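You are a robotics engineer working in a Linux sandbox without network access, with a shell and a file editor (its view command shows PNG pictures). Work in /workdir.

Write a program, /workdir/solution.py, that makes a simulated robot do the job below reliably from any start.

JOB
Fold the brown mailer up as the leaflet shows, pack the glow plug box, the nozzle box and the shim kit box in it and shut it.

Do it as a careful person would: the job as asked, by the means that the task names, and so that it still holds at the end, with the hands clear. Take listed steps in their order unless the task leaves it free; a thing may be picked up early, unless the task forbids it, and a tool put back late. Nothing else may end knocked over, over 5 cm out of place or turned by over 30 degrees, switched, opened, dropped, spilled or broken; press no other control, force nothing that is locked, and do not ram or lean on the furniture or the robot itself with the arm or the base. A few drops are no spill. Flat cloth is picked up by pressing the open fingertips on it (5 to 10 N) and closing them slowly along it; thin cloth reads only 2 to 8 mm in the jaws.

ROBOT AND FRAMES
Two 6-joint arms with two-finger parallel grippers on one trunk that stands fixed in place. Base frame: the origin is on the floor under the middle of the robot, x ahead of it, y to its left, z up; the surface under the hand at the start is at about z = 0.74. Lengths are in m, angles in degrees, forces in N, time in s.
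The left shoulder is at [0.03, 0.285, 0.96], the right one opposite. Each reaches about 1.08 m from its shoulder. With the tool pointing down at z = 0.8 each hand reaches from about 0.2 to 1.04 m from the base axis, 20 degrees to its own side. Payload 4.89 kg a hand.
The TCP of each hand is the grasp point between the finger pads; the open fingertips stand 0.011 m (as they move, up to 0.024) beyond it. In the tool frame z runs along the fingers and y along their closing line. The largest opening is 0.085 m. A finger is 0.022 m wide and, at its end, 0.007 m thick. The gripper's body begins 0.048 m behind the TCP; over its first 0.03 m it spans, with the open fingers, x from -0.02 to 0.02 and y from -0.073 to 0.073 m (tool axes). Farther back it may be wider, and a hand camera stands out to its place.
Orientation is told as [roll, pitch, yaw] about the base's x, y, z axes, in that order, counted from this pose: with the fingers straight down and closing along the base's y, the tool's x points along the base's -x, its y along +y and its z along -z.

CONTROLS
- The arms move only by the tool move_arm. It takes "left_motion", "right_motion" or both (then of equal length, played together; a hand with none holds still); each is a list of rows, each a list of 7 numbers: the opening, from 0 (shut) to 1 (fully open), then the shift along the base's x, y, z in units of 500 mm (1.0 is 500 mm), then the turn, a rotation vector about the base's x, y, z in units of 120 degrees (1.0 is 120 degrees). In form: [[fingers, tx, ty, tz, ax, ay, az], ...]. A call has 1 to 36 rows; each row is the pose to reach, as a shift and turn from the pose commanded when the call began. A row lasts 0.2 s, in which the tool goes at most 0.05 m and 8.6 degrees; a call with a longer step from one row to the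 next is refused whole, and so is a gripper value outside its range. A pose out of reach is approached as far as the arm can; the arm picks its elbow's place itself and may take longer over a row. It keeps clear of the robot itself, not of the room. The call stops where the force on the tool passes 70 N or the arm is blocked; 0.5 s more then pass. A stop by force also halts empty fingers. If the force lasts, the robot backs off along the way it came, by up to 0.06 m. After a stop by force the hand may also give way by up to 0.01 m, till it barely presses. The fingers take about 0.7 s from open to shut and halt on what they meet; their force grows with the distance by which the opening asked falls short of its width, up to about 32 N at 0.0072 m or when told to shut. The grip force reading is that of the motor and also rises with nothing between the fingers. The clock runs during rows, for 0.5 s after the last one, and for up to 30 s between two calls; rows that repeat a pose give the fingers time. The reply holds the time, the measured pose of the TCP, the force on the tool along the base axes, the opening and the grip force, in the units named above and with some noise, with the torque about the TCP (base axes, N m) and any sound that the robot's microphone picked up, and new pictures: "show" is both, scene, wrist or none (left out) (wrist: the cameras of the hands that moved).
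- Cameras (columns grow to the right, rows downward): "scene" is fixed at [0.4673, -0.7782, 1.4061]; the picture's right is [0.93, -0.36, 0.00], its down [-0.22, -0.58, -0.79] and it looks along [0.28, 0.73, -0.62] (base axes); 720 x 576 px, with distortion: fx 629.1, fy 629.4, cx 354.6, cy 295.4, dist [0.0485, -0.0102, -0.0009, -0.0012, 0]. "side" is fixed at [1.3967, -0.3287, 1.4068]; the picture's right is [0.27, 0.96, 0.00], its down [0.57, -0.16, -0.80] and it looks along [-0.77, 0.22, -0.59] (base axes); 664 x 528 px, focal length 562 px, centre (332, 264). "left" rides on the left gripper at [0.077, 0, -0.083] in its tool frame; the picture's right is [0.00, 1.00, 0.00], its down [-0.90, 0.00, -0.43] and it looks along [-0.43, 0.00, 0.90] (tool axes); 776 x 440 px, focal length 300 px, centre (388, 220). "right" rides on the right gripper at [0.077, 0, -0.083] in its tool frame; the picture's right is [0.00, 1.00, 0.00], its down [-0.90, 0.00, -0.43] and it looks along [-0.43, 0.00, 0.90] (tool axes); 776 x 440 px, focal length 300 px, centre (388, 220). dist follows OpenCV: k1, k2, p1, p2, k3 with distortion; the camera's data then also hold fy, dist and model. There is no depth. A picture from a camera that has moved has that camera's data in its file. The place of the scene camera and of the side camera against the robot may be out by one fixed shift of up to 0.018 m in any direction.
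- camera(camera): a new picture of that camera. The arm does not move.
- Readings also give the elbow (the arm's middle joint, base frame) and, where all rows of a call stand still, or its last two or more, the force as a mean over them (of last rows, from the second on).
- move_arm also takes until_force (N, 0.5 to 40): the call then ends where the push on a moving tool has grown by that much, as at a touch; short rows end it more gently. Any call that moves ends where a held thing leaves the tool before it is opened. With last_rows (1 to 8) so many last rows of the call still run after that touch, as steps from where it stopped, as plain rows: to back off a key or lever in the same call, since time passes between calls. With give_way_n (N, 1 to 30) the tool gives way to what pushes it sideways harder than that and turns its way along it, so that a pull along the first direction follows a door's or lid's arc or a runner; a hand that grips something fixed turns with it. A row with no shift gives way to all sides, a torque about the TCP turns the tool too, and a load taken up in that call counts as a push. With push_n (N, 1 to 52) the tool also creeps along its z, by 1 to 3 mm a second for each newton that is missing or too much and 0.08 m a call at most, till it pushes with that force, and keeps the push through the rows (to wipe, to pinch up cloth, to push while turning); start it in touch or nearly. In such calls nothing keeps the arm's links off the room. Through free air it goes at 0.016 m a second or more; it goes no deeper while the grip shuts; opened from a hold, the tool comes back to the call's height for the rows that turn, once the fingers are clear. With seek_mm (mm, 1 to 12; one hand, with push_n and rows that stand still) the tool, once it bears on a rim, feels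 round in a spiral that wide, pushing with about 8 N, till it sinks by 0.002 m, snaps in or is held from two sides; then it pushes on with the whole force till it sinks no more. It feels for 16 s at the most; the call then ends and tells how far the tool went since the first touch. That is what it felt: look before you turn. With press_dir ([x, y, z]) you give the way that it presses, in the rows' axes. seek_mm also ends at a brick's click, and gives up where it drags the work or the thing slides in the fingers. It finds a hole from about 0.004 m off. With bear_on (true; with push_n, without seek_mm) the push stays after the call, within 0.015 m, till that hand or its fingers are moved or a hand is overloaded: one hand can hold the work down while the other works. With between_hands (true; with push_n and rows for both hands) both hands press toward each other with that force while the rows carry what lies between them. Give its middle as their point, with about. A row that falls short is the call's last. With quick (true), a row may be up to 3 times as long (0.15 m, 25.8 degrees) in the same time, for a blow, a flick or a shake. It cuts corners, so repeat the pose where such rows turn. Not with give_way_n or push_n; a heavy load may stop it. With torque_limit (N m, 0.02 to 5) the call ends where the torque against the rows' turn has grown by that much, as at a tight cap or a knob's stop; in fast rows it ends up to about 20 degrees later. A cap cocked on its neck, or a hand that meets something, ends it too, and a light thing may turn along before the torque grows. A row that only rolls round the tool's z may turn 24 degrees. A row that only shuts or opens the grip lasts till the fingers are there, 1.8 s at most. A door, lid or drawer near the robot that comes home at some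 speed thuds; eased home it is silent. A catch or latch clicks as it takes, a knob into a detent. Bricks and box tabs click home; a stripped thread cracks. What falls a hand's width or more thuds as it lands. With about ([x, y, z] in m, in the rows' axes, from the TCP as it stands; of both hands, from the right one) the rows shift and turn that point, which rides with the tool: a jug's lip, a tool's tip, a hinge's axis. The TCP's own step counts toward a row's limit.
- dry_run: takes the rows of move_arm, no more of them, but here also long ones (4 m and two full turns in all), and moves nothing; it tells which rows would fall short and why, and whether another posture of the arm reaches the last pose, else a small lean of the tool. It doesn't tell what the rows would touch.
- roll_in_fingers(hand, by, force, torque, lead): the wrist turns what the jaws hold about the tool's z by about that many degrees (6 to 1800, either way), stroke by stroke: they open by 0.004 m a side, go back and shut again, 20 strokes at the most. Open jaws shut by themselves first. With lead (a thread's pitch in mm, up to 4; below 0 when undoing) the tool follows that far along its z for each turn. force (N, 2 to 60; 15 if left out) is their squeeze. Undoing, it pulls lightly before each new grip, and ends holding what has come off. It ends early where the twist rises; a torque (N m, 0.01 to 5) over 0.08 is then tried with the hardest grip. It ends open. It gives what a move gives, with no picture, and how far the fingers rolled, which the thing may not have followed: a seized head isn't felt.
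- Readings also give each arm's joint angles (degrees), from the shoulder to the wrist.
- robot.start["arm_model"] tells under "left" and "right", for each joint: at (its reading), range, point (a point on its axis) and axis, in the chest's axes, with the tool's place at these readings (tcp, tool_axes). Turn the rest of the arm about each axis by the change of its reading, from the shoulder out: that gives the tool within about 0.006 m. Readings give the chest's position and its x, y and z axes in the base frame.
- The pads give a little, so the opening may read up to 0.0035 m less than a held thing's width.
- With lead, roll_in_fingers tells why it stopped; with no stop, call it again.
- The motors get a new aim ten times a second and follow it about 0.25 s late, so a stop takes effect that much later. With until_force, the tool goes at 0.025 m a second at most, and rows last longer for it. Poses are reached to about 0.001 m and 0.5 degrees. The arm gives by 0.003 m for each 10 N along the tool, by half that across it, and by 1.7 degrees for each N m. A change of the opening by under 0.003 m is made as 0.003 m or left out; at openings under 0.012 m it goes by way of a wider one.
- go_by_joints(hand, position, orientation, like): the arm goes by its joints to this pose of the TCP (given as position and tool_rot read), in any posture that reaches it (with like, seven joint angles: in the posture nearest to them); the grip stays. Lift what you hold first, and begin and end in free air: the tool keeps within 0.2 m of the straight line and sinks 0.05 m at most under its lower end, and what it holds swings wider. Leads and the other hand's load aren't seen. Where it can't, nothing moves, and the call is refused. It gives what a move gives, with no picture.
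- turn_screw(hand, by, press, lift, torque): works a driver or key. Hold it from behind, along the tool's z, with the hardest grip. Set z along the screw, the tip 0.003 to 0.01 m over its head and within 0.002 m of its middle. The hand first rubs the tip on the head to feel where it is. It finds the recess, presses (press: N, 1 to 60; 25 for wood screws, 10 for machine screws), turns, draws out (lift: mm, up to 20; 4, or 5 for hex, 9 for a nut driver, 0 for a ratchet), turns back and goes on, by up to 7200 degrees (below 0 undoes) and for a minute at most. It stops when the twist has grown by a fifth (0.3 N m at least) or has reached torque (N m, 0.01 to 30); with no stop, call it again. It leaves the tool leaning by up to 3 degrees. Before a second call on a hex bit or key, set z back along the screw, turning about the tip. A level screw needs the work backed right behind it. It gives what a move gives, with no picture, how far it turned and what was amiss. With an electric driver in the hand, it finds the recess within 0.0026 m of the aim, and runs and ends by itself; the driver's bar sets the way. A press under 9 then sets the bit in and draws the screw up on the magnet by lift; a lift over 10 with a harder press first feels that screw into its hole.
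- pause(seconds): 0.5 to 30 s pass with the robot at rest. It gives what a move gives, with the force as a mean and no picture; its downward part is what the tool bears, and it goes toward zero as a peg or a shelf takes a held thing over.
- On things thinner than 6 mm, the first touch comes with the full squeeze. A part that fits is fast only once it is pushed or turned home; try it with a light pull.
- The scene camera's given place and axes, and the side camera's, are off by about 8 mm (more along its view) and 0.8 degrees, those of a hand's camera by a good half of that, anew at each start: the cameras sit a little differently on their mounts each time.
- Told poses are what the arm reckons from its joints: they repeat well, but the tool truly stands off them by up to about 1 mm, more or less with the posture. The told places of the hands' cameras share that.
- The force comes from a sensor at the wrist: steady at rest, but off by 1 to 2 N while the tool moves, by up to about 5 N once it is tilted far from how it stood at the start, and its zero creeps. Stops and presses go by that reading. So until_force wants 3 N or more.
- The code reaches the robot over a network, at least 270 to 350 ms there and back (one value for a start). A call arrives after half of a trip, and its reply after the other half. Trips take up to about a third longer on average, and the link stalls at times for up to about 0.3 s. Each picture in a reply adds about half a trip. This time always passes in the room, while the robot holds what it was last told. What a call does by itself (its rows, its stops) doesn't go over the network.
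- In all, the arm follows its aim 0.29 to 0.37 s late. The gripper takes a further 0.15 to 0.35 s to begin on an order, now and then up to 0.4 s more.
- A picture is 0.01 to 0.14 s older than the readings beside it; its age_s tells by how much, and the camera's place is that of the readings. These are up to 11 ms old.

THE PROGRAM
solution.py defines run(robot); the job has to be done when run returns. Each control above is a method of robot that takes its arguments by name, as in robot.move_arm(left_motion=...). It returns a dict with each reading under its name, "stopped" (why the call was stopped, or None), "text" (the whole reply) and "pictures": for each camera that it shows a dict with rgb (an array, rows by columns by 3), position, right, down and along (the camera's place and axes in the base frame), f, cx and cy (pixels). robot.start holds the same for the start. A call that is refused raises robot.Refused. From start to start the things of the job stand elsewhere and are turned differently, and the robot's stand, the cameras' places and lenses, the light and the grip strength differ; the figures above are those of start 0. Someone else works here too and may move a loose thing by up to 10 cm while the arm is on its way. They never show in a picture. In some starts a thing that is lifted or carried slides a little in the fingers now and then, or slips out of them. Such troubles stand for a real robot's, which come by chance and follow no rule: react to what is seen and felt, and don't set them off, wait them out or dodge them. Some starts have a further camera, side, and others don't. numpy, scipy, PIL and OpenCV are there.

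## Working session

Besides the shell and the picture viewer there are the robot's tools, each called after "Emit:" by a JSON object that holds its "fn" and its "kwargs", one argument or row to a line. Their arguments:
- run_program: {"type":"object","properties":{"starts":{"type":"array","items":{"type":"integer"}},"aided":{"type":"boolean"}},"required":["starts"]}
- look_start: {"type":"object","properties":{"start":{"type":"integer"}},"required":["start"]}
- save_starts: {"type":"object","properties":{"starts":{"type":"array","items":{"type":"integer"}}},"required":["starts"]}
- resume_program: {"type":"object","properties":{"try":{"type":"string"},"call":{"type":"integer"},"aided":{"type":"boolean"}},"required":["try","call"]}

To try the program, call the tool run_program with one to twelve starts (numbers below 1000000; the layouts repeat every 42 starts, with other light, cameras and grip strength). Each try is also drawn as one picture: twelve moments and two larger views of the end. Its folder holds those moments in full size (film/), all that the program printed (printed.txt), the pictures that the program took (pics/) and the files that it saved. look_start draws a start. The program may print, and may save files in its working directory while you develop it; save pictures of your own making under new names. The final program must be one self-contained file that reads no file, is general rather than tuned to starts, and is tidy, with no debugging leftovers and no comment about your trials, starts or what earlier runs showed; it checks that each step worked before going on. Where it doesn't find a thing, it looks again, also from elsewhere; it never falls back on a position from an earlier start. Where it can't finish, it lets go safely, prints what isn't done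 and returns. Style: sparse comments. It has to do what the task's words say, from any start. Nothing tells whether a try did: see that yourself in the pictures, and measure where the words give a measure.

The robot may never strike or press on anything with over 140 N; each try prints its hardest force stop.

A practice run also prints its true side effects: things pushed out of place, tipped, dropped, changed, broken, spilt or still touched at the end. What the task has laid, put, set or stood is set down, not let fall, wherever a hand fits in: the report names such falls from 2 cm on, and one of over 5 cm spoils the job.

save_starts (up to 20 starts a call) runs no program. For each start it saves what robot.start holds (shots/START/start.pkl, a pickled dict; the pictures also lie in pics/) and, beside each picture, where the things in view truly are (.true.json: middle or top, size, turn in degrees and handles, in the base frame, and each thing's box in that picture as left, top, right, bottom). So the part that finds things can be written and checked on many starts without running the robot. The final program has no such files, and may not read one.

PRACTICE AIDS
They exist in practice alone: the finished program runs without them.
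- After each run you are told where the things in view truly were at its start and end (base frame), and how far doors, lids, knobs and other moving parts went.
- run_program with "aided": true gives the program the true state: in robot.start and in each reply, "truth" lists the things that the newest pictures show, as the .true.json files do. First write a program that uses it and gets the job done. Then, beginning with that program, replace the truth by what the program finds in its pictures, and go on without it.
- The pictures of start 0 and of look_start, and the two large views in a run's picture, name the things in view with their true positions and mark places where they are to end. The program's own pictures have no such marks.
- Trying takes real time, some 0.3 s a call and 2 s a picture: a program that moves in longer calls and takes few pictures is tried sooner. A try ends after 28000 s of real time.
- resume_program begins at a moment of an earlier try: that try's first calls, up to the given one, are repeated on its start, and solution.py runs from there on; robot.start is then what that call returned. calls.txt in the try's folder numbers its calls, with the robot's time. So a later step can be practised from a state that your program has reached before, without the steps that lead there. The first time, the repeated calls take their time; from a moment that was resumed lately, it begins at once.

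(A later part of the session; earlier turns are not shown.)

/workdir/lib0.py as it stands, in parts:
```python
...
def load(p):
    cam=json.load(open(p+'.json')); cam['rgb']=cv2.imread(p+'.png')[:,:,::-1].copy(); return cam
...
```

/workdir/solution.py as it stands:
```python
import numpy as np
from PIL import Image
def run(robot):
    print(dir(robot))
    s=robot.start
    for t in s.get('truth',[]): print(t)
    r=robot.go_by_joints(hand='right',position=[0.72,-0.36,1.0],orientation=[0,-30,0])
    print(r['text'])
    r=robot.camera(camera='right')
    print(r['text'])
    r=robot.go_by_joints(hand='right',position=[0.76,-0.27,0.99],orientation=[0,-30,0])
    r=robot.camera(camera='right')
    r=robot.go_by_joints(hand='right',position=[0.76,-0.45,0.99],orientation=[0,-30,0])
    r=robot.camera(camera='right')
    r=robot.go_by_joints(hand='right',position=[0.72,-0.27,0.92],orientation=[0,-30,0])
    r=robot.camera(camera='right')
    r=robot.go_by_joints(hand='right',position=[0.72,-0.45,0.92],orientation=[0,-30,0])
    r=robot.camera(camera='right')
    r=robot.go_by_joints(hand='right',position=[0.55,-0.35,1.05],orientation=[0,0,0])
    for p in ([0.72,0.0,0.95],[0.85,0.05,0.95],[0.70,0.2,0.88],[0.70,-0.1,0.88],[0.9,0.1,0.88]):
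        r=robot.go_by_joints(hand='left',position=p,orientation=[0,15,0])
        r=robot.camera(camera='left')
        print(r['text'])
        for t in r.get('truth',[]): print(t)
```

View /workdir/pics/a.png

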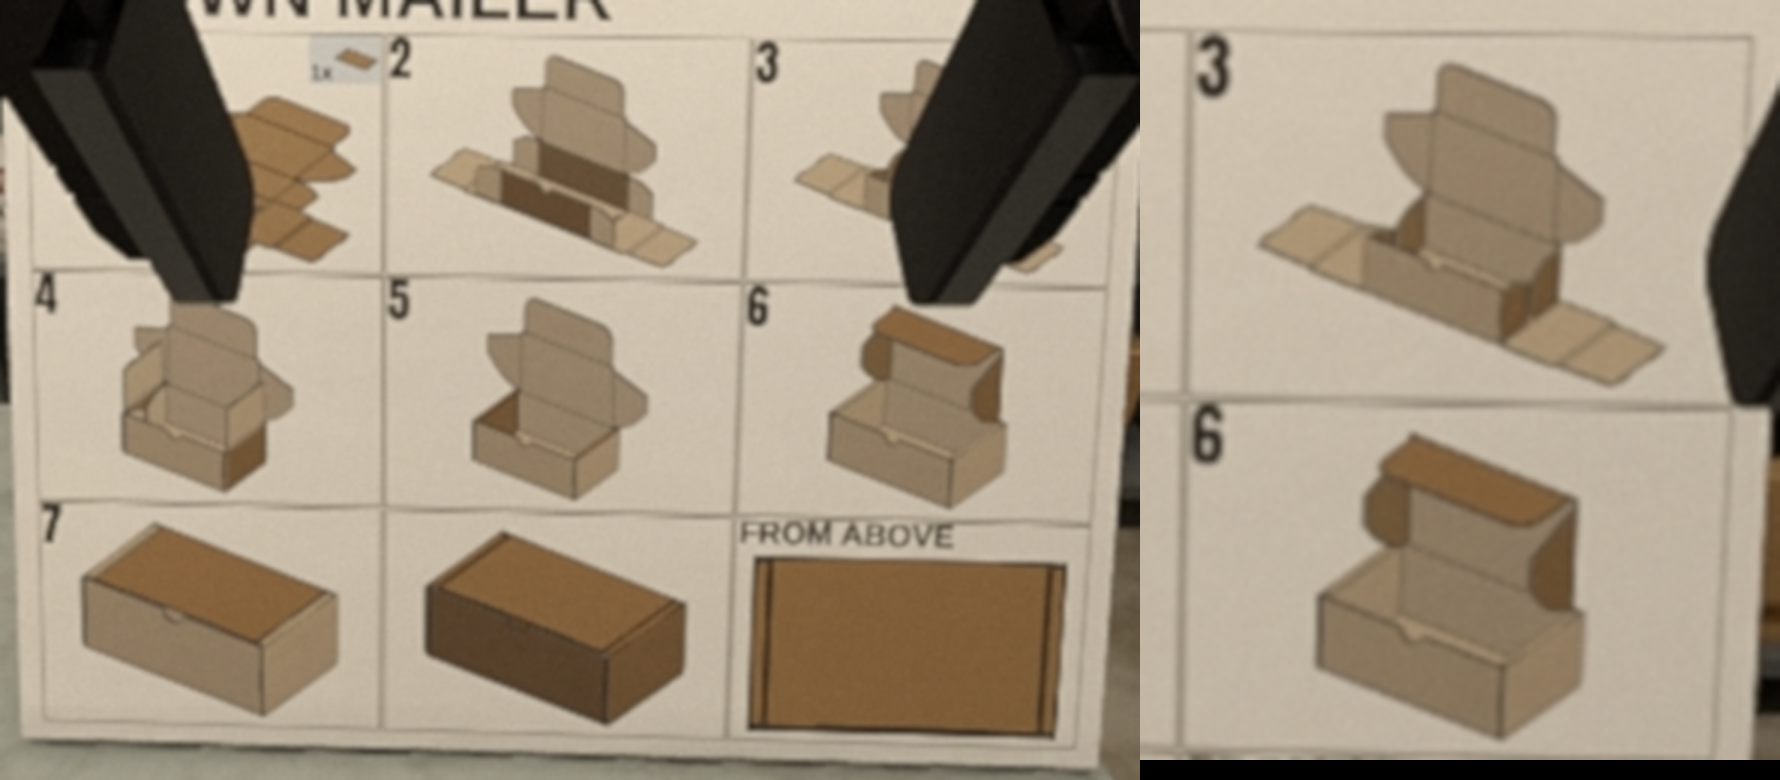

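View /workdir/pics/b.png

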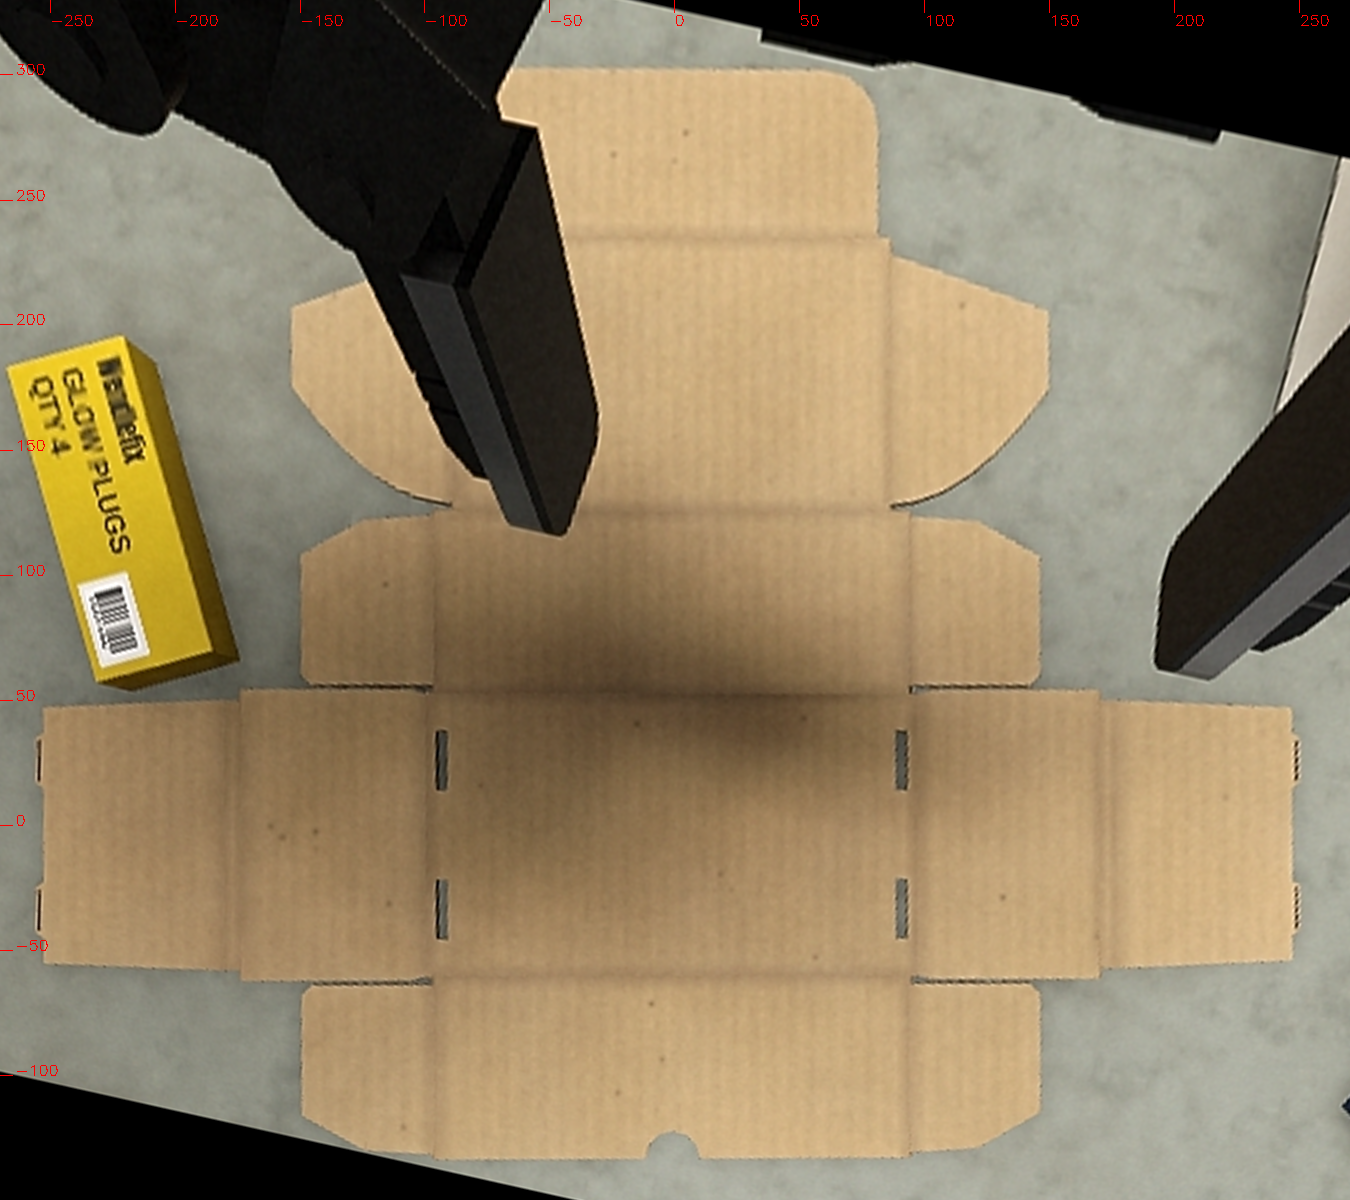

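```bash
mkdir -p /workdir/src; cd /workdir
cat > src/motion.py <<'EOF'
import numpy as np
import cv2
from scipy.spatial.transform import Rotation as Rot

DOWN = np.diag([-1.0, 1.0, -1.0])
HANDS = ('left', 'right')
TIP = 0.024


def unit(v):
    v = np.asarray(v, float)
    return v / np.linalg.norm(v)


def rotvec(v):
    return Rot.from_rotvec(v).as_matrix()


def turn(axis, degrees):
    return rotvec(unit(axis) * np.radians(degrees))


def rpy(roll=0.0, pitch=0.0, yaw=0.0):
    return Rot.from_euler('xyz', [roll, pitch, yaw], degrees=True).as_matrix() @ DOWN


def angles_of(R):
    return Rot.from_matrix(R @ DOWN).as_euler('xyz', degrees=True)


class Pose:
    """Place of the shut fingertips, the tool's axes and the opening (0 to 1)."""

    def __init__(self, tip, R, grip=0.0):
        self.tip, self.R, self.grip = np.array(tip, float), np.array(R, float), float(grip)

    @property
    def tcp(self):
        return self.tip - TIP * self.R[:, 2]

    def but(self, tip=None, R=None, grip=None, shift=(0, 0, 0), z=None):
        p = (self.tip if tip is None else np.array(tip, float)) + shift
        if z is not None:
            p[2] = z
        return Pose(p, self.R if R is None else R, self.grip if grip is None else grip)

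    def toward(self, other, s):
        w = Rot.from_matrix(other.R @ self.R.T).as_rotvec()
        return Pose(self.tip + s * (other.tip - self.tip), rotvec(s * w) @ self.R,
                    self.grip + s * (other.grip - self.grip))

    def rows_to(self, other, step, spin):
        d = max(np.linalg.norm(other.tcp - self.tcp), np.linalg.norm(other.tip - self.tip))
        a = np.degrees(Rot.from_matrix(other.R @ self.R.T).magnitude())
        return max(1, int(np.ceil(max(d / step, a / spin) - 1e-6)))


class Arms:
    def __init__(self, robot):
        self.robot = robot
        self.last = robot.start
        self.aim = {}
        for h in HANDS:
            self.aim[h] = self.measured(h)
            if self.aim[h].grip < 0.03:
                self.aim[h].grip = 0.0

    def measured(self, hand):
        R = rpy(*self.last[hand + '_tool_rot'])
        grip = np.clip(self.last[hand + '_width'] / 0.085, 0, 1)
        return Pose(np.array(self.last[hand + '_position']) + TIP * R[:, 2], R, grip)

    def force(self, hand):
        return np.array(self.last[hand + '_contact_force'], float)

    def resync(self, hand):
        """After a stop the aim is where the tool stands plus what the arm gives under its load."""
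        m, f = self.measured(hand), self.force(hand)
        z = m.R[:, 2]
        give = 0.00015 * (f + (f @ z) * z)
        self.aim[hand] = m.but(shift=-give, grip=self.aim[hand].grip)

    def move(self, left=None, right=None, step=0.04, spin=8.0, hold=0, **options):
        """Each hand gets a pose or a list of them; the two lists are played in step."""
        ways = {h: (w if isinstance(w, list) else [w]) for h, w in zip(HANDS, (left, right)) if w is not None}
        count = max(len(w) for w in ways.values())
        rows = {h: [] for h in ways}
        at = {h: self.aim[h] for h in ways}
        for i in range(count):
            to = {h: w[min(i, len(w) - 1)] for h, w in ways.items()}
            n = max(at[h].rows_to(to[h], step, spin) for h in ways)
            for h in ways:
                rows[h] += [at[h].toward(to[h], (k + 1) / n) for k in range(n)]
            at = to
        for h in ways:
            rows[h] += [at[h]] * hold
        total = len(next(iter(rows.values())))
        for first in range(0, total, 36):
            motion = {}
            for h in ways:
                a = self.aim[h]
                motion[h + '_motion'] = [
                    [float(np.clip(p.grip, 0, 1)), *((p.tcp - a.tcp) / 0.5).tolist(),
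                     *(Rot.from_matrix(p.R @ a.R.T).as_rotvec(degrees=True) / 120).tolist()]
                    for p in rows[h][first:first + 36]]
            self.last = self.robot.move_arm(**motion, **options)
            for h in ways:
                self.aim[h] = rows[h][min(first + 36, total) - 1]
                if self.last['stopped'] or 'push_n' in options:
                    self.resync(h)
            if self.last['stopped']:
                break
        return self.last['stopped']
EOF
cat > src/dbg.py <<'EOF'


np.set_printoptions(precision=1, suppress=True, linewidth=200)
SHORT = {'front wall': 'F', 'back wall': 'B', 'lid': 'lid', 'tuck flap': 'flap'}
for _s in ('left', 'right'):
    for _k, _v in {'front ear': 'fe', 'back ear': 'be', 'outer wall': 'out', 'wall top': 'top', 'inner wall': 'in', 'lid wing': 'wing'}.items():
        SHORT[_s + ' ' + _k] = _s[0].upper() + _v


def truth_of(r):
    return {t['name']: t for t in r.get('truth', []) or []}


def tr(r):
    T = truth_of(r)
    s = ' '.join('%s=%.0f' % (v, T['brown mailer ' + k]['now']) for k, v in SHORT.items() if 'brown mailer ' + k in T and abs(T['brown mailer ' + k]['now']) > 0.5)
    if 'brown mailer' in T:
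        m = T['brown mailer']
        s += ' | M %s %.0f t%s' % (m['centre'], m['yaw'], m['tilt'])
    return s


def rep(A, tag, hands=HANDS, frame=None):
    r = A.last
    s = '%s t=%.0f' % (tag, r['t'])
    for h in hands:
        p = A.measured(h).tip
        f = A.force(h)
        if frame is not None:
            p = frame.local(p); f = frame.R.T @ f
        else:
            p = p * 1000
        s += ' %s%s F%s w%.1f' % (h[0].upper(), p, f, r[h + '_width'] * 1000)
    if r['stopped']:
        s += ' STOP:' + str(r['stopped'])[:90]
    extra = [l for l in r['text'].split('\n') if not l.startswith(('t:', 'left_', 'right_', 'chest', 'stopped')) and l.strip()]
    if extra:
        s += ' ' + ' / '.join(extra)[:200]
    if r.get('pictures'):
        s += ' || ' + tr(r)
    print(s)


class Frame:
    """mailer frame, mm, z above the table"""
    def __init__(self, c, yaw, z=0.74):
        self.o = np.array([c[0], c[1], z]); self.yaw = yaw; self.R = turn([0, 0, 1], yaw)
    def at(self, u, v, z):
        return self.o + self.R @ np.array([u, v, z]) / 1000
    def local(self, p):
        return self.R.T @ (np.asarray(p) - self.o) * 1000
    def ori(self, yaw=0, lean=None, by=0):
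        R = rpy(0, 0, yaw + self.yaw + 90)
        if by:
            d = self.R @ np.array([lean[0], lean[1], 0.0])
            R = turn(np.cross([0, 0, 1], d), by) @ R
        return R


def true_frame(r):
    T = truth_of(r)
    m = T['brown mailer']
    yaw = m['yaw']
    if 'brown mailer left inner wall' in T and 'brown mailer right inner wall' in T and abs(T['brown mailer left outer wall']['now'] if 'brown mailer left outer wall' in T else 0) < 1:
        d = np.array(T['brown mailer right inner wall']['centre']) - T['brown mailer left inner wall']['centre']
        y2 = np.degrees(np.arctan2(d[1], d[0]))
        if abs(y2 - yaw) < 0.7: yaw = y2
    return Frame(m['centre'], yaw)
EOF
cat > src/e1.py <<'EOF'


def run(robot):
    A = Arms(robot)
    M = true_frame(robot.start)
    print(M.o, M.yaw)
    # table touch for several openings
    for g in (0.0, 0.3, 0.6, 1.0):
        P = Pose(M.at(180, -120, 30), M.ori(0), g)
        A.move(right=P, hold=4)
        A.move(right=P.but(z=0.745 - 0.012 * g**2))
        A.move(right=P.but(z=0.72), step=0.001, until_force=3)
        rep(A, 'table g%.1f' % g, ['right'], M)
        A.move(right=P)
    print(A.last['text'])
    H = Pose(M.at(-60, 10, 12), M.ori(0, (-1, 0), 20))
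    L = Pose(M.at(55, -150, 12), M.ori(0))
    A.move(left=H.but(z=0.85), right=L.but(z=0.85))
    A.move(left=H, right=L)
    A.move(left=H.but(z=0.735), step=0.002, until_force=4)
    rep(A, 'hold', frame=M)
    A.move(left=[A.aim['left']] * 8, push_n=20, bear_on=True)
    rep(A, 'bear', frame=M)
    print(A.last['text'])
    A.move(right=L.but(z=0.735), step=0.001, until_force=3)
    rep(A, 'table', frame=M)
    z0 = M.local(A.aim['right'].tip)[2]
    z0 = M.local(A.measured('right').tip)[2] + 0.6
    L = L.but(z=0.74 + z0 / 1000)
    A.move(right=L, hold=2)
    rep(A, 'up', frame=M)
    A.move(right=L.but(tip=M.at(55, -135, z0)), step=0.0007, until_force=4)
    rep(A, 'edge', frame=M)
    v0 = M.local(A.aim['right'].tip)[1]
    for a in (3, 6, 10, 20, 30, 45, 60, 75, 90):
        t = np.radians(a)
        drop = np.interp(a, [0, 30, 90], [0, 0, 15])
        P = L.but(tip=M.at(55, v0 + 73 * (1 - np.cos(t)), z0 + 73 * np.sin(t) - drop))
        A.move(right=P, step=0.004, hold=3, show='scene')
        rep(A, 'a%d' % a, frame=M)
    A.move(right=P.but(shift=M.R @ [0, -0.07, 0]), step=0.01, hold=3, show='scene')
    rep(A, 'rel', frame=M)
    A.move(right=[A.aim['right']] * 30, show='scene')
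    rep(A, 'rel6s', frame=M)
    for dv in (15, 30, 45):
        A.move(right=P.but(shift=M.R @ [0, dv / 1000, -0.01 - dv / 3000]), step=0.01, hold=3, show='scene')
        rep(A, 'over%d' % dv, frame=M)
        A.move(right=P.but(shift=M.R @ [0, -0.06, 0]), step=0.01, hold=3, show='scene')
        rep(A, 'rel', frame=M)
    A.move(right=[A.aim['right']] * 30, show='scene')
    rep(A, 'rel6s', frame=M)
EOF
cat > b.sh <<'EOF'
#!/bin/bash
cd /workdir; files=""; for f in "$@"; do files="$files src/$f.py"; done; cat $files > solution.py; python3 -m py_compile solution.py; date
EOF
chmod +x b.sh; ./b.sh motion dbg e1
```

```text
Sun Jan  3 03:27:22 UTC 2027
```

Emit:
{"fn": "run_program", "kwargs": {
  "starts": [2],
  "aided": true
}}

```text
start 2: the program ran to its end; ended at 107 s after 41 calls; force stops 0; side effects: pk mailer is still touched; picture: runs/005_start2/film.png
truly, at the start (base frame, m): brown mailer middle [0.675, -0.012, 0.741], turned -89.0 degrees; glow plug box middle [0.867, 0.306, 0.748], turned -140.0 degrees; brown mailer inside top [0.679, -0.012, 0.743], turned -89.0 degrees; nozzle box middle [0.775, -0.348, 0.748], turned -82.0 degrees; shim kit box middle [0.614, -0.314, 0.748], turned 80.0 degrees; brown mailer left front ear middle [0.581, 0.106, 0.741], turned to -0.0 degrees (shut 90.0, open 0.0); brown mailer left inner wall middle [0.67, 0.202, 0.741], turned to 0.0 degrees (shut 90.0, open 0.0); brown mailer left wall top middle [0.671, 0.163, 0.741], turned to 0.0 degrees (shut 90.0, open 0.0); brown mailer left outer wall middle [0.672, 0.123, 0.741], turned to -0.0 degrees (shut 90.0, open 0.0); brown mailer right inner wall middle [0.68, -0.226, 0.741], turned to 0.0 degrees (shut 90.0, open 0.0); brown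 mailer right wall top middle [0.679, -0.187, 0.741], turned to 0.0 degrees (shut 90.0, open 0.0); brown mailer front wall middle [0.582, -0.014, 0.741], turned to -0.0 degrees (shut 90.0, open 0.0); brown mailer right outer wall middle [0.678, -0.147, 0.741], turned to -0.0 degrees (shut 90.0, open 0.0); brown mailer left back ear middle [0.764, 0.11, 0.741], turned to 0.0 degrees (shut 90.0, open 0.0); brown mailer right front ear middle [0.586, -0.134, 0.741], turned to -0.0 degrees (shut 90.0, open 0.0); brown mailer right back ear middle [0.769, -0.13, 0.741], turned to 0.0 degrees (shut 90.0, open 0.0)
truly, at the end (base frame, m): brown mailer middle [0.677, -0.014, 0.741], turned -89.0 degrees; glow plug box middle [0.867, 0.306, 0.748], turned -140.0 degrees; brown mailer inside top [0.681, -0.014, 0.743], turned -89.0 degrees; nozzle box middle [0.775, -0.348, 0.748], turned -82.0 degrees; shim kit box middle [0.614, -0.314, 0.748], turned 80.0 degrees; brown mailer left outer wall middle [0.674, 0.121, 0.742], turned to 0.0 degrees (shut 90.0, open 0.0); brown mailer left back ear middle [0.766, 0.108, 0.742], turned to 0.0 degrees (shut 90.0, open 0.0); brown mailer front wall middle [0.584, -0.016, 0.742], turned to 0.0 degrees (shut 90.0, open 0.0); brown mailer left wall top middle [0.673, 0.161, 0.742], turned to -0.0 degrees (shut 90.0, open 0.0); brown mailer back wall middle [0.77, -0.012, 0.741], turned to 0.0 degrees (shut 90.0, open 0.0); brown mailer right front ear middle [0.588, -0.136, 0.742], turned to 0.0 degrees (shut 90.0, open 0.0); brown mailer left front ear middle [0.582, 0.104, 0.742], turned to 0.0 degrees (shut 90.0, open 0.0); brown mailer left inner wall middle [0.672, 0.2, 0.742], turned to -0.0 degrees (shut 90.0, open 0.0);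 brown mailer right outer wall middle [0.68, -0.149, 0.741], turned to -0.0 degrees (shut 90.0, open 0.0); brown mailer left lid wing middle [0.858, 0.104, 0.742], turned to 0.0 degrees (shut 90.0, open 0.0); brown mailer lid middle [0.861, -0.01, 0.741], turned to -0.0 degrees (shut 90.0, open 0.0)
truly, parts that move: brown mailer left front ear turns from 90 (shut) to 0 (open) degrees: -0 at the start, -0 to -0 on the way, 0 at the end; brown mailer left inner wall turns from 90 (shut) to 0 (open) degrees: 0 at the start, 0 to 0 on the way, -0 at the end; brown mailer left wall top turns from 90 (shut) to 0 (open) degrees: 0 at the start, 0 to 0 on the way, -0 at the end; brown mailer left outer wall turns from 90 (shut) to 0 (open) degrees: -0 at the start, -0 to -0 on the way, 0 at the end; brown mailer right inner wall turns from 90 (shut) to 0 (open) degrees: 0 at the start, 0 to 0 on the way, -0 at the end; brown mailer right wall top turns from 90 (shut) to 0 (open) degrees: 0 at the start, 0 to 0 on the way, 0 at the end; brown mailer front wall turns from 90 (shut) to 0 (open) degrees: -0 at the start, -0 to -0 on the way, 0 at the end; brown mailer right outer wall turns from 90 (shut) to 0 (open) degrees: -0 at the start, -0 to -0 on the way, -0 at the end
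tool's z of: [150.0, -190.0] ||  | M [0.677, -0.014, 0.741] -89 t0
a60 t=63 L[-57.9  11.1   2.4] F[-5.5 -0.7 19.3] w0.0 R[  54.5 -103.3   56.5] F[-0.2 -0.4 -0.4] w0.0 right joints allow a turn about the tool's z of: [150.0, -190.0] ||  | M [0.677, -0.014, 0.741] -89 t0
a75 t=66 L[-57.9  11.1   2.4] F[-5.5 -0.8 19.1] w0.0 R[ 55.  -85.5  60.3] F[ 0.1 -0.6 -0.1] w0.0 right joints allow a turn about the tool's z of: [150.0, -190.0] ||  | M [0.677, -0.014, 0.741] -89 t0
a90 t=68 L[-57.8  11.1   2.4] F[-5.3 -0.9 19.1] w0.0 R[ 54.5 -66.4  58.8] F[-0.3 -0.4 -0.3] w0.0 right joints allow a turn about the tool's z of: [150.0, -190.0] ||  | M [0.677, -0.014, 0.741] -89 t0
rel t=71 L[-57.8  11.2   2.4] F[-5.3 -0.6 19.2] w0.0 R[  55.1 -136.    58.9] F[ 0.   0.3 -0.3] w0.0 right joints allow a turn about the tool's z of: [150.0, -190.0] ||  | M [0.677, -0.014, 0.741] -89 t0
rel6s t=78 L[-57.7  11.2   2.4] F[-5.1 -0.7 19.2] w0.0 R[  55.1 -136.    58.9] F[ 0.   0.4 -0.3] w0.0 right joints allow a turn about the tool's z of: [150.0, -190.0] ||  | M [0.677, -0.014, 0.741] -89 t0
over15 t=82 L[-57.7  11.2   2.4] F[-4.9 -0.6 19.1] w0.0 R[ 54.9 -51.8  43.7] F[-0.2 -0.4 -0.5] w0.0 right joints allow a turn about the tool's z of: [150.0, -190.0] ||  | M [0.677, -0.014, 0.741] -89 t0
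rel t=85 L[-57.7  11.2   2.4] F[-5.1 -0.6 18.9] w0.0 R[  55.4 -126.7   58.1] F[-0.1  0.5 -0.3] w0.0 right joints allow a turn about the tool's z of: [150.0, -190.0] ||  | M [0.677, -0.014, 0.741] -89 t0
over30 t=89 L[-57.6  11.2   2.4] F[-4.7 -0.6 19. ] w0.0 R[ 54.7 -36.8  38.9] F[-0.1 -0.5 -0.2] w0.0 right joints allow a turn about the tool's z of: [150.0, -190.0] ||  | M [0.677, -0.014, 0.741] -89 t0
rel t=92 L[-57.6  11.3   2.4] F[-4.7 -0.6 18.9] w0.0 R[  54.9 -126.5   58.3] F[0.2 0.3 0. ] w0.0 right joints allow a turn about the tool's z of: [150.0, -190.0] ||  | M [0.677, -0.014, 0.741] -89 t0
over45 t=96 L[-57.6  11.3   2.4] F[-4.7 -0.4 18.9] w0.0 R[ 54.6 -21.5  33.6] F[-0.  -0.5 -0.2] w0.0 right joints allow a turn about the tool's z of: [150.0, -190.0] ||  | M [0.677, -0.014, 0.741] -89 t0
rel t=100 L[-57.5  11.3   2.4] F[-4.8 -0.2 18.9] w0.0 R[  54.8 -126.5   58.8] F[-0.1  0.2 -0.3] w0.0 right joints allow a turn about the tool's z of: [150.0, -190.0] ||  | M [0.677, -0.014, 0.741] -89 t0
rel6s t=107 L[-57.5  11.4   2.4] F[-4.2 -0.3 18.8] w0.0 R[  54.8 -126.5   58.7] F[ 0.   0.2 -0.3] w0.0 right joints allow a turn about the tool's z of: [150.0, -190.0] ||  | M [0.677, -0.014, 0.741] -89 t0
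```

```bash
cd /workdir; cat $(ls -d runs/* | tail -1)/printed.txt | cut -c1-330
```

```text
[ 0.7 -0.   0.7] -88.66155707897627
table g0.0 t=7 R[ 180.5 -120.2   -0.2] F[-0.1  0.2  0.4] w0.0 STOP:stopped in row 8 (right hand): the force on the tool changed by as much as was asked; the  right joints allow a turn about the tool's z of: [160.0, -180.0]
table g0.3 t=14 R[ 179.6 -120.2    0. ] F[-0.1 -0.4  0.5] w25.9 STOP:stopped in row 7 (right hand): the force on the tool changed by as much as was asked; the  right joints allow a turn about the tool's z of: [160.0, -180.0]
table g0.6 t=20 R[ 180.5 -119.8   -3.2] F[-0.1  0.   0.5] w50.9 STOP:stopped in row 6 (right hand): the force on the tool changed by as much as was asked; the  right joints allow a turn about the tool's z of: [160.0, -180.0]
table g1.0 t=27 R[ 179.5 -119.8  -10.1] F[-0.2 -0.3  0.7] w85.1 STOP:stopped in row 6 (right hand): the force on the tool changed by as much as was asked; the  right joints allow a turn about the tool's z of: [160.0, -180.0]
t: 28.4
left_position: [0.5723, 0.1909, 1.0639]
left_tool_rot: [0.0, 0.1, 0.1]
left_contact_force: [-0.1, 0.6, 1.0]
left_moment: [-0.09, -0.02, 0.01]
left_width: 0.0851
left_finger_force: 0.0
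left_joint angles: [10.3, 8.1, 0.0, 92.8, 100.9, 90.0, 10.4]
left_elbow: [0.118, 0.4021, 1.3811]
right_position: [0.5593, -0.1951, 0.7942]
right_tool_rot: [-0.1, 0.1, 1.3]
right_contact_force: [0.5, -0.5, -1.0]
right_moment: [0.05, 0.05, -0.01]
right_width: 0.0848
right_finger_force: 0.0
right_joint angles: [10.2, 26.0, 0.0, 115.2, 141.1, 90.1, 8.9]
right_elbow: [0.2422, -0.3799, 1.3419]
right joints allow a turn about the tool's z of: [160.0, -180.0]
chest position: [0.0001, 0.0001, 0.9601]
chest axes: [[1.0, 0.0, 0.0], [0.0, 1.0, 0.0], [0.0, 0.0, 1.0]]
hold t=34 L[-60.1   9.7   3.3] F[0.4 0.8 1.2] w0.0 R[  55.  -149.8   12.6] F[-0.1  0.   0.2] w0.0 STOP:stopped in row 7 (left hand): the force on the tool changed by as much as was asked; the c left joints allow a turn about the tool's z of: [190.0, -160.0]
bear t=37 L[-58.6  10.5   2.3] F[-6.7 -2.8 17.9] w0.0 R[  54.9 -150.1   12.9] F[-0.1 -0.2  0.2] w0.0 left joints allow a turn about the tool's z of: [190.0, -160.0]
t: 37.0
left_position: [0.6839, 0.0551, 0.7648]
left_tool_rot: [-20.1, 0.0, 1.4]
left_contact_force: [-3.0, 6.6, 17.9]
left_mean force: [-2.7, 5.65, 16.09]
left_still pressing with: 20
left_moment: [-0.01, 0.22, -0.02]
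left_width: 0.0
left_finger_force: 22.7
left_joint angles: [13.0, 44.3, 0.0, 91.5, 141.1, 70.5, 15.4]
left_elbow: [0.3481, 0.346, 1.264]
right_position: [0.5262, -0.0704, 0.7769]
right_tool_rot: [0.0, -0.1, 1.3]
right_contact_force: [-0.2, 0.1, 0.2]
right_mean force: [0.05, 0.17, 0.19]
right_moment: [-0.04, -0.03, 0.02]
right_width: 0.0
right_finger_force: 25.6
right_joint angles: [23.6, 31.3, 0.0, 109.8, 141.1, 90.1, 22.2]
right_elbow: [0.2589, -0.3253, 1.3229]
left joints allow a turn about the tool's z of: [190.0, -160.0]
chest position: [-0.0003, 0.0002, 0.9601]
chest axes: [[1.0, 0.0, 0.0005], [0.0, 1.0, -0.0001], [-0.0005, 0.0001, 1.0]]
table t=41 L[-58.5  10.6   2.3] F[-6.3 -2.8 17.9] w0.0 R[  54.4 -150.2    0.1] F[ 0.1 -0.1  0.2] w0.0 STOP:stopped in row 15 (right hand): the force on the tool changed by as much as was asked; the right joints allow a turn about the tool's z of: [150.0, -190.0]
up t=42 L[-58.5  10.6   2.3] F[-6.  -2.7 17.8] w0.0 R[  55.7 -149.6    0.4] F[-0.1  0.2 -0.3] w0.0 right joints allow a turn about the tool's z of: [150.0, -190.0]
edge t=47 L[-58.2  11.    2.3] F[-5.4 -1.7 17.7] w0.0 R[  55.5 -139.4    0.3] F[-0.3 -0.4 -0.2] w0.0 STOP:stopped in row 18 (right hand): the force on the tool changed by as much as was asked; the right joints allow a turn about the tool's z of: [150.0, -190.0]
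a3 t=49 L[-58.2  11.1   2.2] F[-6.  -0.9 19.1] w0.0 R[  55.  -139.6    4.6] F[-0.1 -0.1 -0.4] w0.0 right joints allow a turn about the tool's z of: [150.0, -190.0] ||  | M [0.677, -0.014, 0.741] -89 t0
a6 t=51 L[-58.1  11.1   2.2] F[-5.9 -1.1 19.1] w0.0 R[  55.2 -139.4    8.5] F[-0.3 -0.1 -0.5] w0.0 right joints allow a turn about the tool's z of: [150.0, -190.0] ||  | M [0.677, -0.014, 0.741] -89 t0
a10 t=53 L[-58.1  11.    2.2] F[-5.8 -0.9 19.3] w0.0 R[  55.4 -138.6   13.4] F[-0.3  0.  -0.2] w0.0 right joints allow a turn about the tool's z of: [150.0, -190.0] ||  | M [0.677, -0.014, 0.741] -89 t0
a20 t=55 L[-58.1  11.    2.2] F[-5.6 -0.9 19.2] w0.0 R[  55.1 -135.5   25.3] F[-0.1 -0.1 -0.4] w0.0 right joints allow a turn about the tool's z of: [150.0, -190.0] ||  | M [0.677, -0.014, 0.741] -89 t0
a30 t=58 L[-58.1  11.    2.2] F[-5.6 -0.9 19.2] w0.0 R[  55.1 -129.9   36.9] F[-0.1 -0.2 -0.6] w0.0 right joints allow a turn about the tool's z of: [150.0, -190.0] ||  | M [0.677, -0.014, 0.741] -89 t0
a45 t=60 L[-58.   11.1   2.4] F[-5.6 -1.  19.1] w0.0 R[  55.3 -118.4   48.7] F[-0.1 -0.5 -0.4] w0.0 right joints allow a turn about the tool's z of: [150.0, -190.0] ||  | M [0.677, -0.014, 0.741] -89 t0
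a60 t=63 L[-57.9  11.1   2.4] F[-5.5 -0.7 19.3] w0.0 R[  54.5 -103.3   56.5] F[-0.2 -0.4 -0.4] w0.0 right joints allow a turn about the tool's z of: [150.0, -190.0] ||  | M [0.677, -0.014, 0.741] -89 t0
a75 t=66 L[-57.9  11.1   2.4] F[-5.5 -0.8 19.1] w0.0 R[ 55.  -85.5  60.3] F[ 0.1 -0.6 -0.1] w0.0 right joints allow a turn about the tool's z of: [150.0, -190.0] ||  | M [0.677, -0.014, 0.741] -89 t0
a90 t=68 L[-57.8  11.1   2.4] F[-5.3 -0.9 19.1] w0.0 R[ 54.5 -66.4  58.8] F[-0.3 -0.4 -0.3] w0.0 right joints allow a turn about the tool's z of: [150.0, -190.0] ||  | M [0.677, -0.014, 0.741] -89 t0
rel t=71 L[-57.8  11.2   2.4] F[-5.3 -0.6 19.2] w0.0 R[  55.1 -136.    58.9] F[ 0.   0.3 -0.3] w0.0 right joints allow a turn about the tool's z of: [150.0, -190.0] ||  | M [0.677, -0.014, 0.741] -89 t0
rel6s t=78 L[-57.7  11.2   2.4] F[-5.1 -0.7 19.2] w0.0 R[  55.1 -136.    58.9] F[ 0.   0.4 -0.3] w0.0 right joints allow a turn about the tool's z of: [150.0, -190.0] ||  | M [0.677, -0.014, 0.741] -89 t0
over15 t=82 L[-57.7  11.2   2.4] F[-4.9 -0.6 19.1] w0.0 R[ 54.9 -51.8  43.7] F[-0.2 -0.4 -0.5] w0.0 right joints allow a turn about the tool's z of: [150.0, -190.0] ||  | M [0.677, -0.014, 0.741] -89 t0
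rel t=85 L[-57.7  11.2   2.4] F[-5.1 -0.6 18.9] w0.0 R[  55.4 -126.7   58.1] F[-0.1  0.5 -0.3] w0.0 right joints allow a turn about the tool's z of: [150.0, -190.0] ||  | M [0.677, -0.014, 0.741] -89 t0
over30 t=89 L[-57.6  11.2   2.4] F[-4.7 -0.6 19. ] w0.0 R[ 54.7 -36.8  38.9] F[-0.1 -0.5 -0.2] w0.0 right joints allow a turn about the tool's z of: [150.0, -190.0] ||  | M [0.677, -0.014, 0.741] -89 t0
rel t=92 L[-57.6  11.3   2.4] F[-4.7 -0.6 18.9] w0.0 R[  54.9 -126.5   58.3] F[0.2 0.3 0. ] w0.0 right joints allow a turn about the tool's z of: [150.0, -190.0] ||  | M [0.677, -0.014, 0.741] -89 t0
over45 t=96 L[-57.6  11.3   2.4] F[-4.7 -0.4 18.9] w0.0 R[ 54.6 -21.5  33.6] F[-0.  -0.5 -0.2] w0.0 right joints allow a turn about the tool's z of: [150.0, -190.0] ||  | M [0.677, -0.014, 0.741] -89 t0
rel t=100 L[-57.5  11.3   2.4] F[-4.8 -0.2 18.9] w0.0 R[  54.8 -126.5   58.8] F[-0.1  0.2 -0.3] w0.0 right joints allow a turn about the tool's z of: [150.0, -190.0] ||  | M [0.677, -0.014, 0.741] -89 t0
rel6s t=107 L[-57.5  11.4   2.4] F[-4.2 -0.3 18.8] w0.0 R[  54.8 -126.5   58.7] F[ 0.   0.2 -0.3] w0.0 right joints allow a turn about the tool's z of: [150.0, -190.0] ||  | M [0.677, -0.014, 0.741] -89 t0
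```

```bash
cd /workdir; python3 - <<'EOF'
s=open('src/dbg.py').read()
s=s.replace("if not l.startswith(('t:', 'left_', 'right_', 'chest', 'stopped'))","if not l.startswith(('t:', 'left_', 'right_', 'chest', 'stopped', 'left joints', 'right joints'))")
s=s.replace("    print(s)\n","    log(s)\n").replace("str(r['stopped'])[:90]","str(r['stopped'])[11:70]")
s=s.replace("def truth_of(r):","def log(*a):\n    with open('log.txt', 'a') as f:\n        print(*a, file=f)\n\n\ndef truth_of(r):")
open('src/dbg.py','w').write(s)
EOF
cat > l.sh <<'EOF'
#!/bin/bash
cd /workdir; d=$(ls -d runs/* | tail -${1:-1} | head -1); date; echo $d; cat $d/log.txt | cut -c1-${2:-260}
EOF
chmod +x l.sh
cat > src/e2.py <<'EOF'


def run(robot):
    A = Arms(robot)
    M = true_frame(robot.start)
    H = Pose(M.at(-60, 10, 8), M.ori(0, (-1, 0), 20))
    L = Pose(M.at(55, -142, 6), M.ori(0))
    A.move(left=H.but(z=0.85), right=L.but(z=0.85))
    A.move(left=H, right=L)
    A.move(left=H.but(z=0.735), step=0.002, until_force=4)
    A.move(left=[A.aim['left']] * 8, push_n=20, bear_on=True, press_dir=[0, 0, -1])
    rep(A, 'bear', frame=M)
    z0 = 0.7
    A.move(right=L.but(z=0.74 + z0 / 1000), hold=1)
    A.move(right=L.but(tip=M.at(55, -132, z0)), step=0.001, until_force=3)
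    rep(A, 'edge', frame=M)
    v0 = M.local(A.aim['right'].tip)[1] + 0.8
    A.move(right=L.but(tip=M.at(55, v0, z0)), hold=2)
    rep(A, 'pre', frame=M)
    for a in (3, 10, 20, 30, 45, 60, 75, 90):
        t = np.radians(a)
        drop = np.interp(a, [0, 30, 90], [0, 0, 15])
        P = L.but(tip=M.at(55, v0 + 73 * (1 - np.cos(t)), z0 + 73 * np.sin(t) - drop))
        A.move(right=P, step=0.004, hold=2, show='scene' if a in (10, 30, 60, 90) else 'none')
        rep(A, 'a%d' % a, ['right'], frame=M)
    A.move(right=P.but(shift=M.R @ [0, -0.06, -0.02]), step=0.02, hold=1, show='scene')
    rep(A, 'rel', ['right'], frame=M)
    for dv in (15, 30, 45):
        A.move(right=[P.but(shift=[0, 0, -0.02]), P.but(shift=M.R @ [0, dv / 1000, -0.01 - dv / 3000])], step=0.01, hold=2, show='scene')
        rep(A, 'over%d' % dv, ['right'], frame=M)
        A.move(right=P.but(shift=M.R @ [0, -0.05, -0.01]), step=0.02, hold=1, show='scene')
        rep(A, 'rel', ['right'], frame=M)
    A.last = robot.pause(seconds=10)
    A.last = robot.camera(camera='scene')
    log(tr(A.last))
EOF
./b.sh motion dbg e2
```

```text
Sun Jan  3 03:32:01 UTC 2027
```

Emit:
{"fn": "run_program", "kwargs": {
  "starts": [2],
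  "aided": true
}}

```text
start 2: the program ran to its end; ended at 60 s after 24 calls; force stops 0; side effects: pk mailer is still touched; picture: runs/006_start2/film.png
truly, at the start (base frame, m): brown mailer middle [0.675, -0.012, 0.741], turned -89.0 degrees; glow plug box middle [0.867, 0.306, 0.748], turned -140.0 degrees; brown mailer inside top [0.679, -0.012, 0.743], turned -89.0 degrees; nozzle box middle [0.775, -0.348, 0.748], turned -82.0 degrees; shim kit box middle [0.614, -0.314, 0.748], turned 80.0 degrees; brown mailer left front ear middle [0.581, 0.106, 0.741], turned to -0.0 degrees (shut 90.0, open 0.0); brown mailer left inner wall middle [0.67, 0.202, 0.741], turned to 0.0 degrees (shut 90.0, open 0.0); brown mailer left wall top middle [0.671, 0.163, 0.741], turned to 0.0 degrees (shut 90.0, open 0.0); brown mailer left outer wall middle [0.672, 0.123, 0.741], turned to -0.0 degrees (shut 90.0, open 0.0); brown mailer right inner wall middle [0.68, -0.226, 0.741], turned to 0.0 degrees (shut 90.0, open 0.0); brown mailer right wall top middle [0.679, -0.187, 0.741], turned to 0.0 degrees (shut 90.0, open 0.0); brown mailer front wall middle [0.582, -0.014, 0.741], turned to -0.0 degrees (shut 90.0, open 0.0); brown mailer right outer wall middle [0.678, -0.147, 0.741], turned to -0.0 degrees (shut 90.0, open 0.0); brown mailer left back ear middle [0.764, 0.11, 0.741], turned to 0.0 degrees (shut 90.0, open 0.0); brown mailer right front ear middle [0.586, -0.134, 0.741], turned to -0.0 degrees (shut 90.0, open 0.0); brown mailer right back ear middle [0.769, -0.13, 0.741], turned to 0.0 degrees (shut 90.0, open 0.0)
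truly, at the end (base frame, m): brown mailer middle [0.676, -0.012, 0.741], turned -89.0 degrees; glow plug box middle [0.867, 0.306, 0.748], turned -140.0 degrees; brown mailer inside top [0.68, -0.012, 0.743], turned -89.0 degrees; nozzle box middle [0.775, -0.348, 0.748], turned -82.0 degrees; shim kit box middle [0.614, -0.314, 0.748], turned 80.0 degrees; brown mailer left outer wall middle [0.673, 0.123, 0.742], turned to 0.0 degrees (shut 90.0, open 0.0); brown mailer front wall middle [0.583, -0.014, 0.742], turned to 1.2 degrees (shut 90.0, open 0.0); brown mailer right front ear middle [0.587, -0.134, 0.742], turned to 0.0 degrees (shut 90.0, open 0.0); brown mailer left back ear middle [0.765, 0.11, 0.741], turned to 0.0 degrees (shut 90.0, open 0.0); brown mailer back wall middle [0.769, -0.01, 0.741], turned to 0.0 degrees (shut 90.0, open 0.0); brown mailer left wall top middle [0.672, 0.163, 0.742], turned to -0.0 degrees (shut 90.0, open 0.0); brown mailer left front ear middle [0.582, 0.106, 0.742], turned to 0.0 degrees (shut 90.0, open 0.0); brown mailer left inner wall middle [0.671, 0.202, 0.742], turned to -0.0 degrees (shut 90.0, open 0.0); brown mailer right outer wall middle [0.679, -0.147, 0.741], turned to -0.0 degrees (shut 90.0, open 0.0); brown mailer left lid wing middle [0.857, 0.106, 0.742], turned to 0.0 degrees (shut 90.0, open 0.0); brown mailer right wall top middle [0.68, -0.187, 0.741], turned to -0.0 degrees (shut 90.0, open 0.0)
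truly, parts that move: brown mailer left front ear turns from 90 (shut) to 0 (open) degrees: -0 at the start, -0 to -0 on the way, 0 at the end; brown mailer left inner wall turns from 90 (shut) to 0 (open) degrees: 0 at the start, 0 to 0 on the way, -0 at the end; brown mailer left wall top turns from 90 (shut) to 0 (open) degrees: 0 at the start, 0 to 0 on the way, -0 at the end; brown mailer left outer wall turns from 90 (shut) to 0 (open) degrees: -0 at the start, -0 to -0 on the way, 0 at the end; brown mailer right inner wall turns from 90 (shut) to 0 (open) degrees: 0 at the start, 0 to 0 on the way, 0 at the end; brown mailer right wall top turns from 90 (shut) to 0 (open) degrees: 0 at the start, 0 to 0 on the way, -0 at the end; brown mailer front wall turns from 90 (shut) to 0 (open) degrees: -0 at the start, -0 to 1.5 on the way, 1.2 at the end; brown mailer right outer wall turns from 90 (shut) to 0 (open) degrees: -0 at the start, -0 to -0 on the way, -0 at the end
```

```bash
cd /workdir; ./l.sh
```

```text
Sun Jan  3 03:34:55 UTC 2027
runs/006_start2
bear t=8 L[-59.8   9.5   2.2] F[-2.2 -5.3 21.1] w0.0 R[  55.1 -142.6    6.5] F[-0.3  0.   0.2] w0.0
edge t=12 L[-59.9  10.    2.2] F[-2.2 -3.7 21.1] w0.0 R[  55.  -140.7    1.2] F[-0.2  0.  -0.4] w0.0 STOP:row 5 (right hand): the force on the tool changed by as muc
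pre t=13 L[-59.9  10.    2.2] F[-2.2 -3.9 20.6] w0.0 R[  55.  -140.2    0.6] F[-0.4 -0.2 -0.5] w0.0
a3 t=14 R[  55.2 -139.8    4. ] F[ 0.1 -1.7 -0.1] w0.0
a10 t=16 R[  54.6 -138.8   13.5] F[-0.4 -0.2 -0.4] w0.0 || F=1 | M [0.676, -0.012, 0.741] -89 t0
a20 t=19 R[  55.2 -135.4   25.5] F[-0.2 -0.3 -0.7] w0.0
a30 t=21 R[  55.2 -130.5   36.9] F[-0.2 -0.1 -0.5] w0.0 || F=1 | M [0.676, -0.012, 0.741] -89 t0
a45 t=23 R[  55.  -118.6   48.5] F[ 0.2  0.1 -0.4] w0.0
a60 t=26 R[  54.9 -103.6   56.3] F[-0.1 -0.2 -0.2] w0.0 || F=1 | M [0.676, -0.012, 0.741] -89 t0
a75 t=28 R[ 55.5 -86.   59.8] F[-0.1 -0.5 -0.1] w0.0
a90 t=30 R[ 55.4 -66.7  58.7] F[-0.4 -0.1  0. ] w0.0 || F=1 | M [0.676, -0.012, 0.741] -89 t0
rel t=32 R[  55.5 -127.1   38.5] F[ 0.   0.4 -0.1] w0.0 || F=1 | M [0.676, -0.012, 0.741] -89 t0
over15 t=35 R[ 54.7 -51.9  43.1] F[-0.1 -0.5 -0.6] w0.0 || F=1 | M [0.676, -0.012, 0.741] -89 t0
rel t=38 R[  55.1 -117.    48.7] F[-0.2  0.3 -0.2] w0.0 || F=1 | M [0.676, -0.012, 0.741] -89 t0
over30 t=41 R[ 55.  -36.9  38.6] F[ 0.   0.  -0.1] w0.0 || F=1 | M [0.676, -0.012, 0.741] -89 t0
rel t=43 R[  55.1 -117.1   48.1] F[ 0.   0.6 -0.5] w0.0 || F=1 | M [0.676, -0.012, 0.741] -89 t0
over45 t=47 R[ 55.3 -21.7  33.2] F[-0.2 -0.4 -0.1] w0.0 || F=1 | M [0.676, -0.012, 0.741] -89 t0
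rel t=49 R[  54.8 -117.2   48.6] F[-0.2  0.1  0. ] w0.0 || F=1 | M [0.676, -0.012, 0.741] -89 t0
F=1 | M [0.676, -0.012, 0.741] -89 t0
```

```bash
cd /workdir; cat > src/e2.py <<'EOF'


def run(robot):
    A = Arms(robot)
    M = true_frame(robot.start)
    H = Pose(M.at(-60, 10, 8), M.ori(0, (-1, 0), 20))
    L = Pose(M.at(55, -143, 6), M.ori(0))
    A.move(left=H.but(z=0.85), right=L.but(z=0.85))
    A.move(left=H, right=L)
    A.move(left=H.but(z=0.735), step=0.002, until_force=4)
    A.move(left=[A.aim['left']] * 8, push_n=25, bear_on=True, press_dir=[0, 0, -1])
    rep(A, 'bear', frame=M)
    z0 = 0.7
    A.move(right=L.but(z=0.74 + z0 / 1000), hold=1)
    for v0 in np.arange(-141, -134, 0.7):
        A.move(right=L.but(tip=M.at(55, v0, z0)), hold=2)
        rep(A, 'pre %.1f' % v0, frame=M)
        if (M.R.T @ A.force('right'))[1] < -7:
            break
    for a in (2, 5, 10, 20, 30, 45, 60, 75, 90):
        t = np.radians(a)
        drop = np.interp(a, [0, 30, 90], [0, 0, 15])
        P = L.but(tip=M.at(55, v0 + 73 * (1 - np.cos(t)), z0 + 73 * np.sin(t) - drop))
        A.move(right=P, step=0.004, hold=2, show='scene' if a in (10, 30, 60, 90) else 'none')
        rep(A, 'a%d' % a, ['right'], frame=M)
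        if a == 30 and truth_of(A.last)['brown mailer front wall']['now'] < 10:
            return
    A.move(right=P.but(shift=M.R @ [0, -0.06, -0.02]), step=0.02, hold=1, show='scene')
    rep(A, 'rel', ['right'], frame=M)
    for dv in (15, 30, 45):
        A.move(right=[P.but(shift=[0, 0, -0.02]), P.but(shift=M.R @ [0, dv / 1000, -0.01 - dv / 3000])], step=0.01, hold=2, show='scene')
        rep(A, 'over%d' % dv, ['right'], frame=M)
        A.move(right=P.but(shift=M.R @ [0, -0.05, -0.01]), step=0.02, hold=1, show='scene')
        rep(A, 'rel', ['right'], frame=M)
    A.last = robot.pause(seconds=10)
    A.last = robot.camera(camera='scene')
    log(tr(A.last))
EOF
./b.sh motion dbg e2
```

```text
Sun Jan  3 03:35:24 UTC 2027
```

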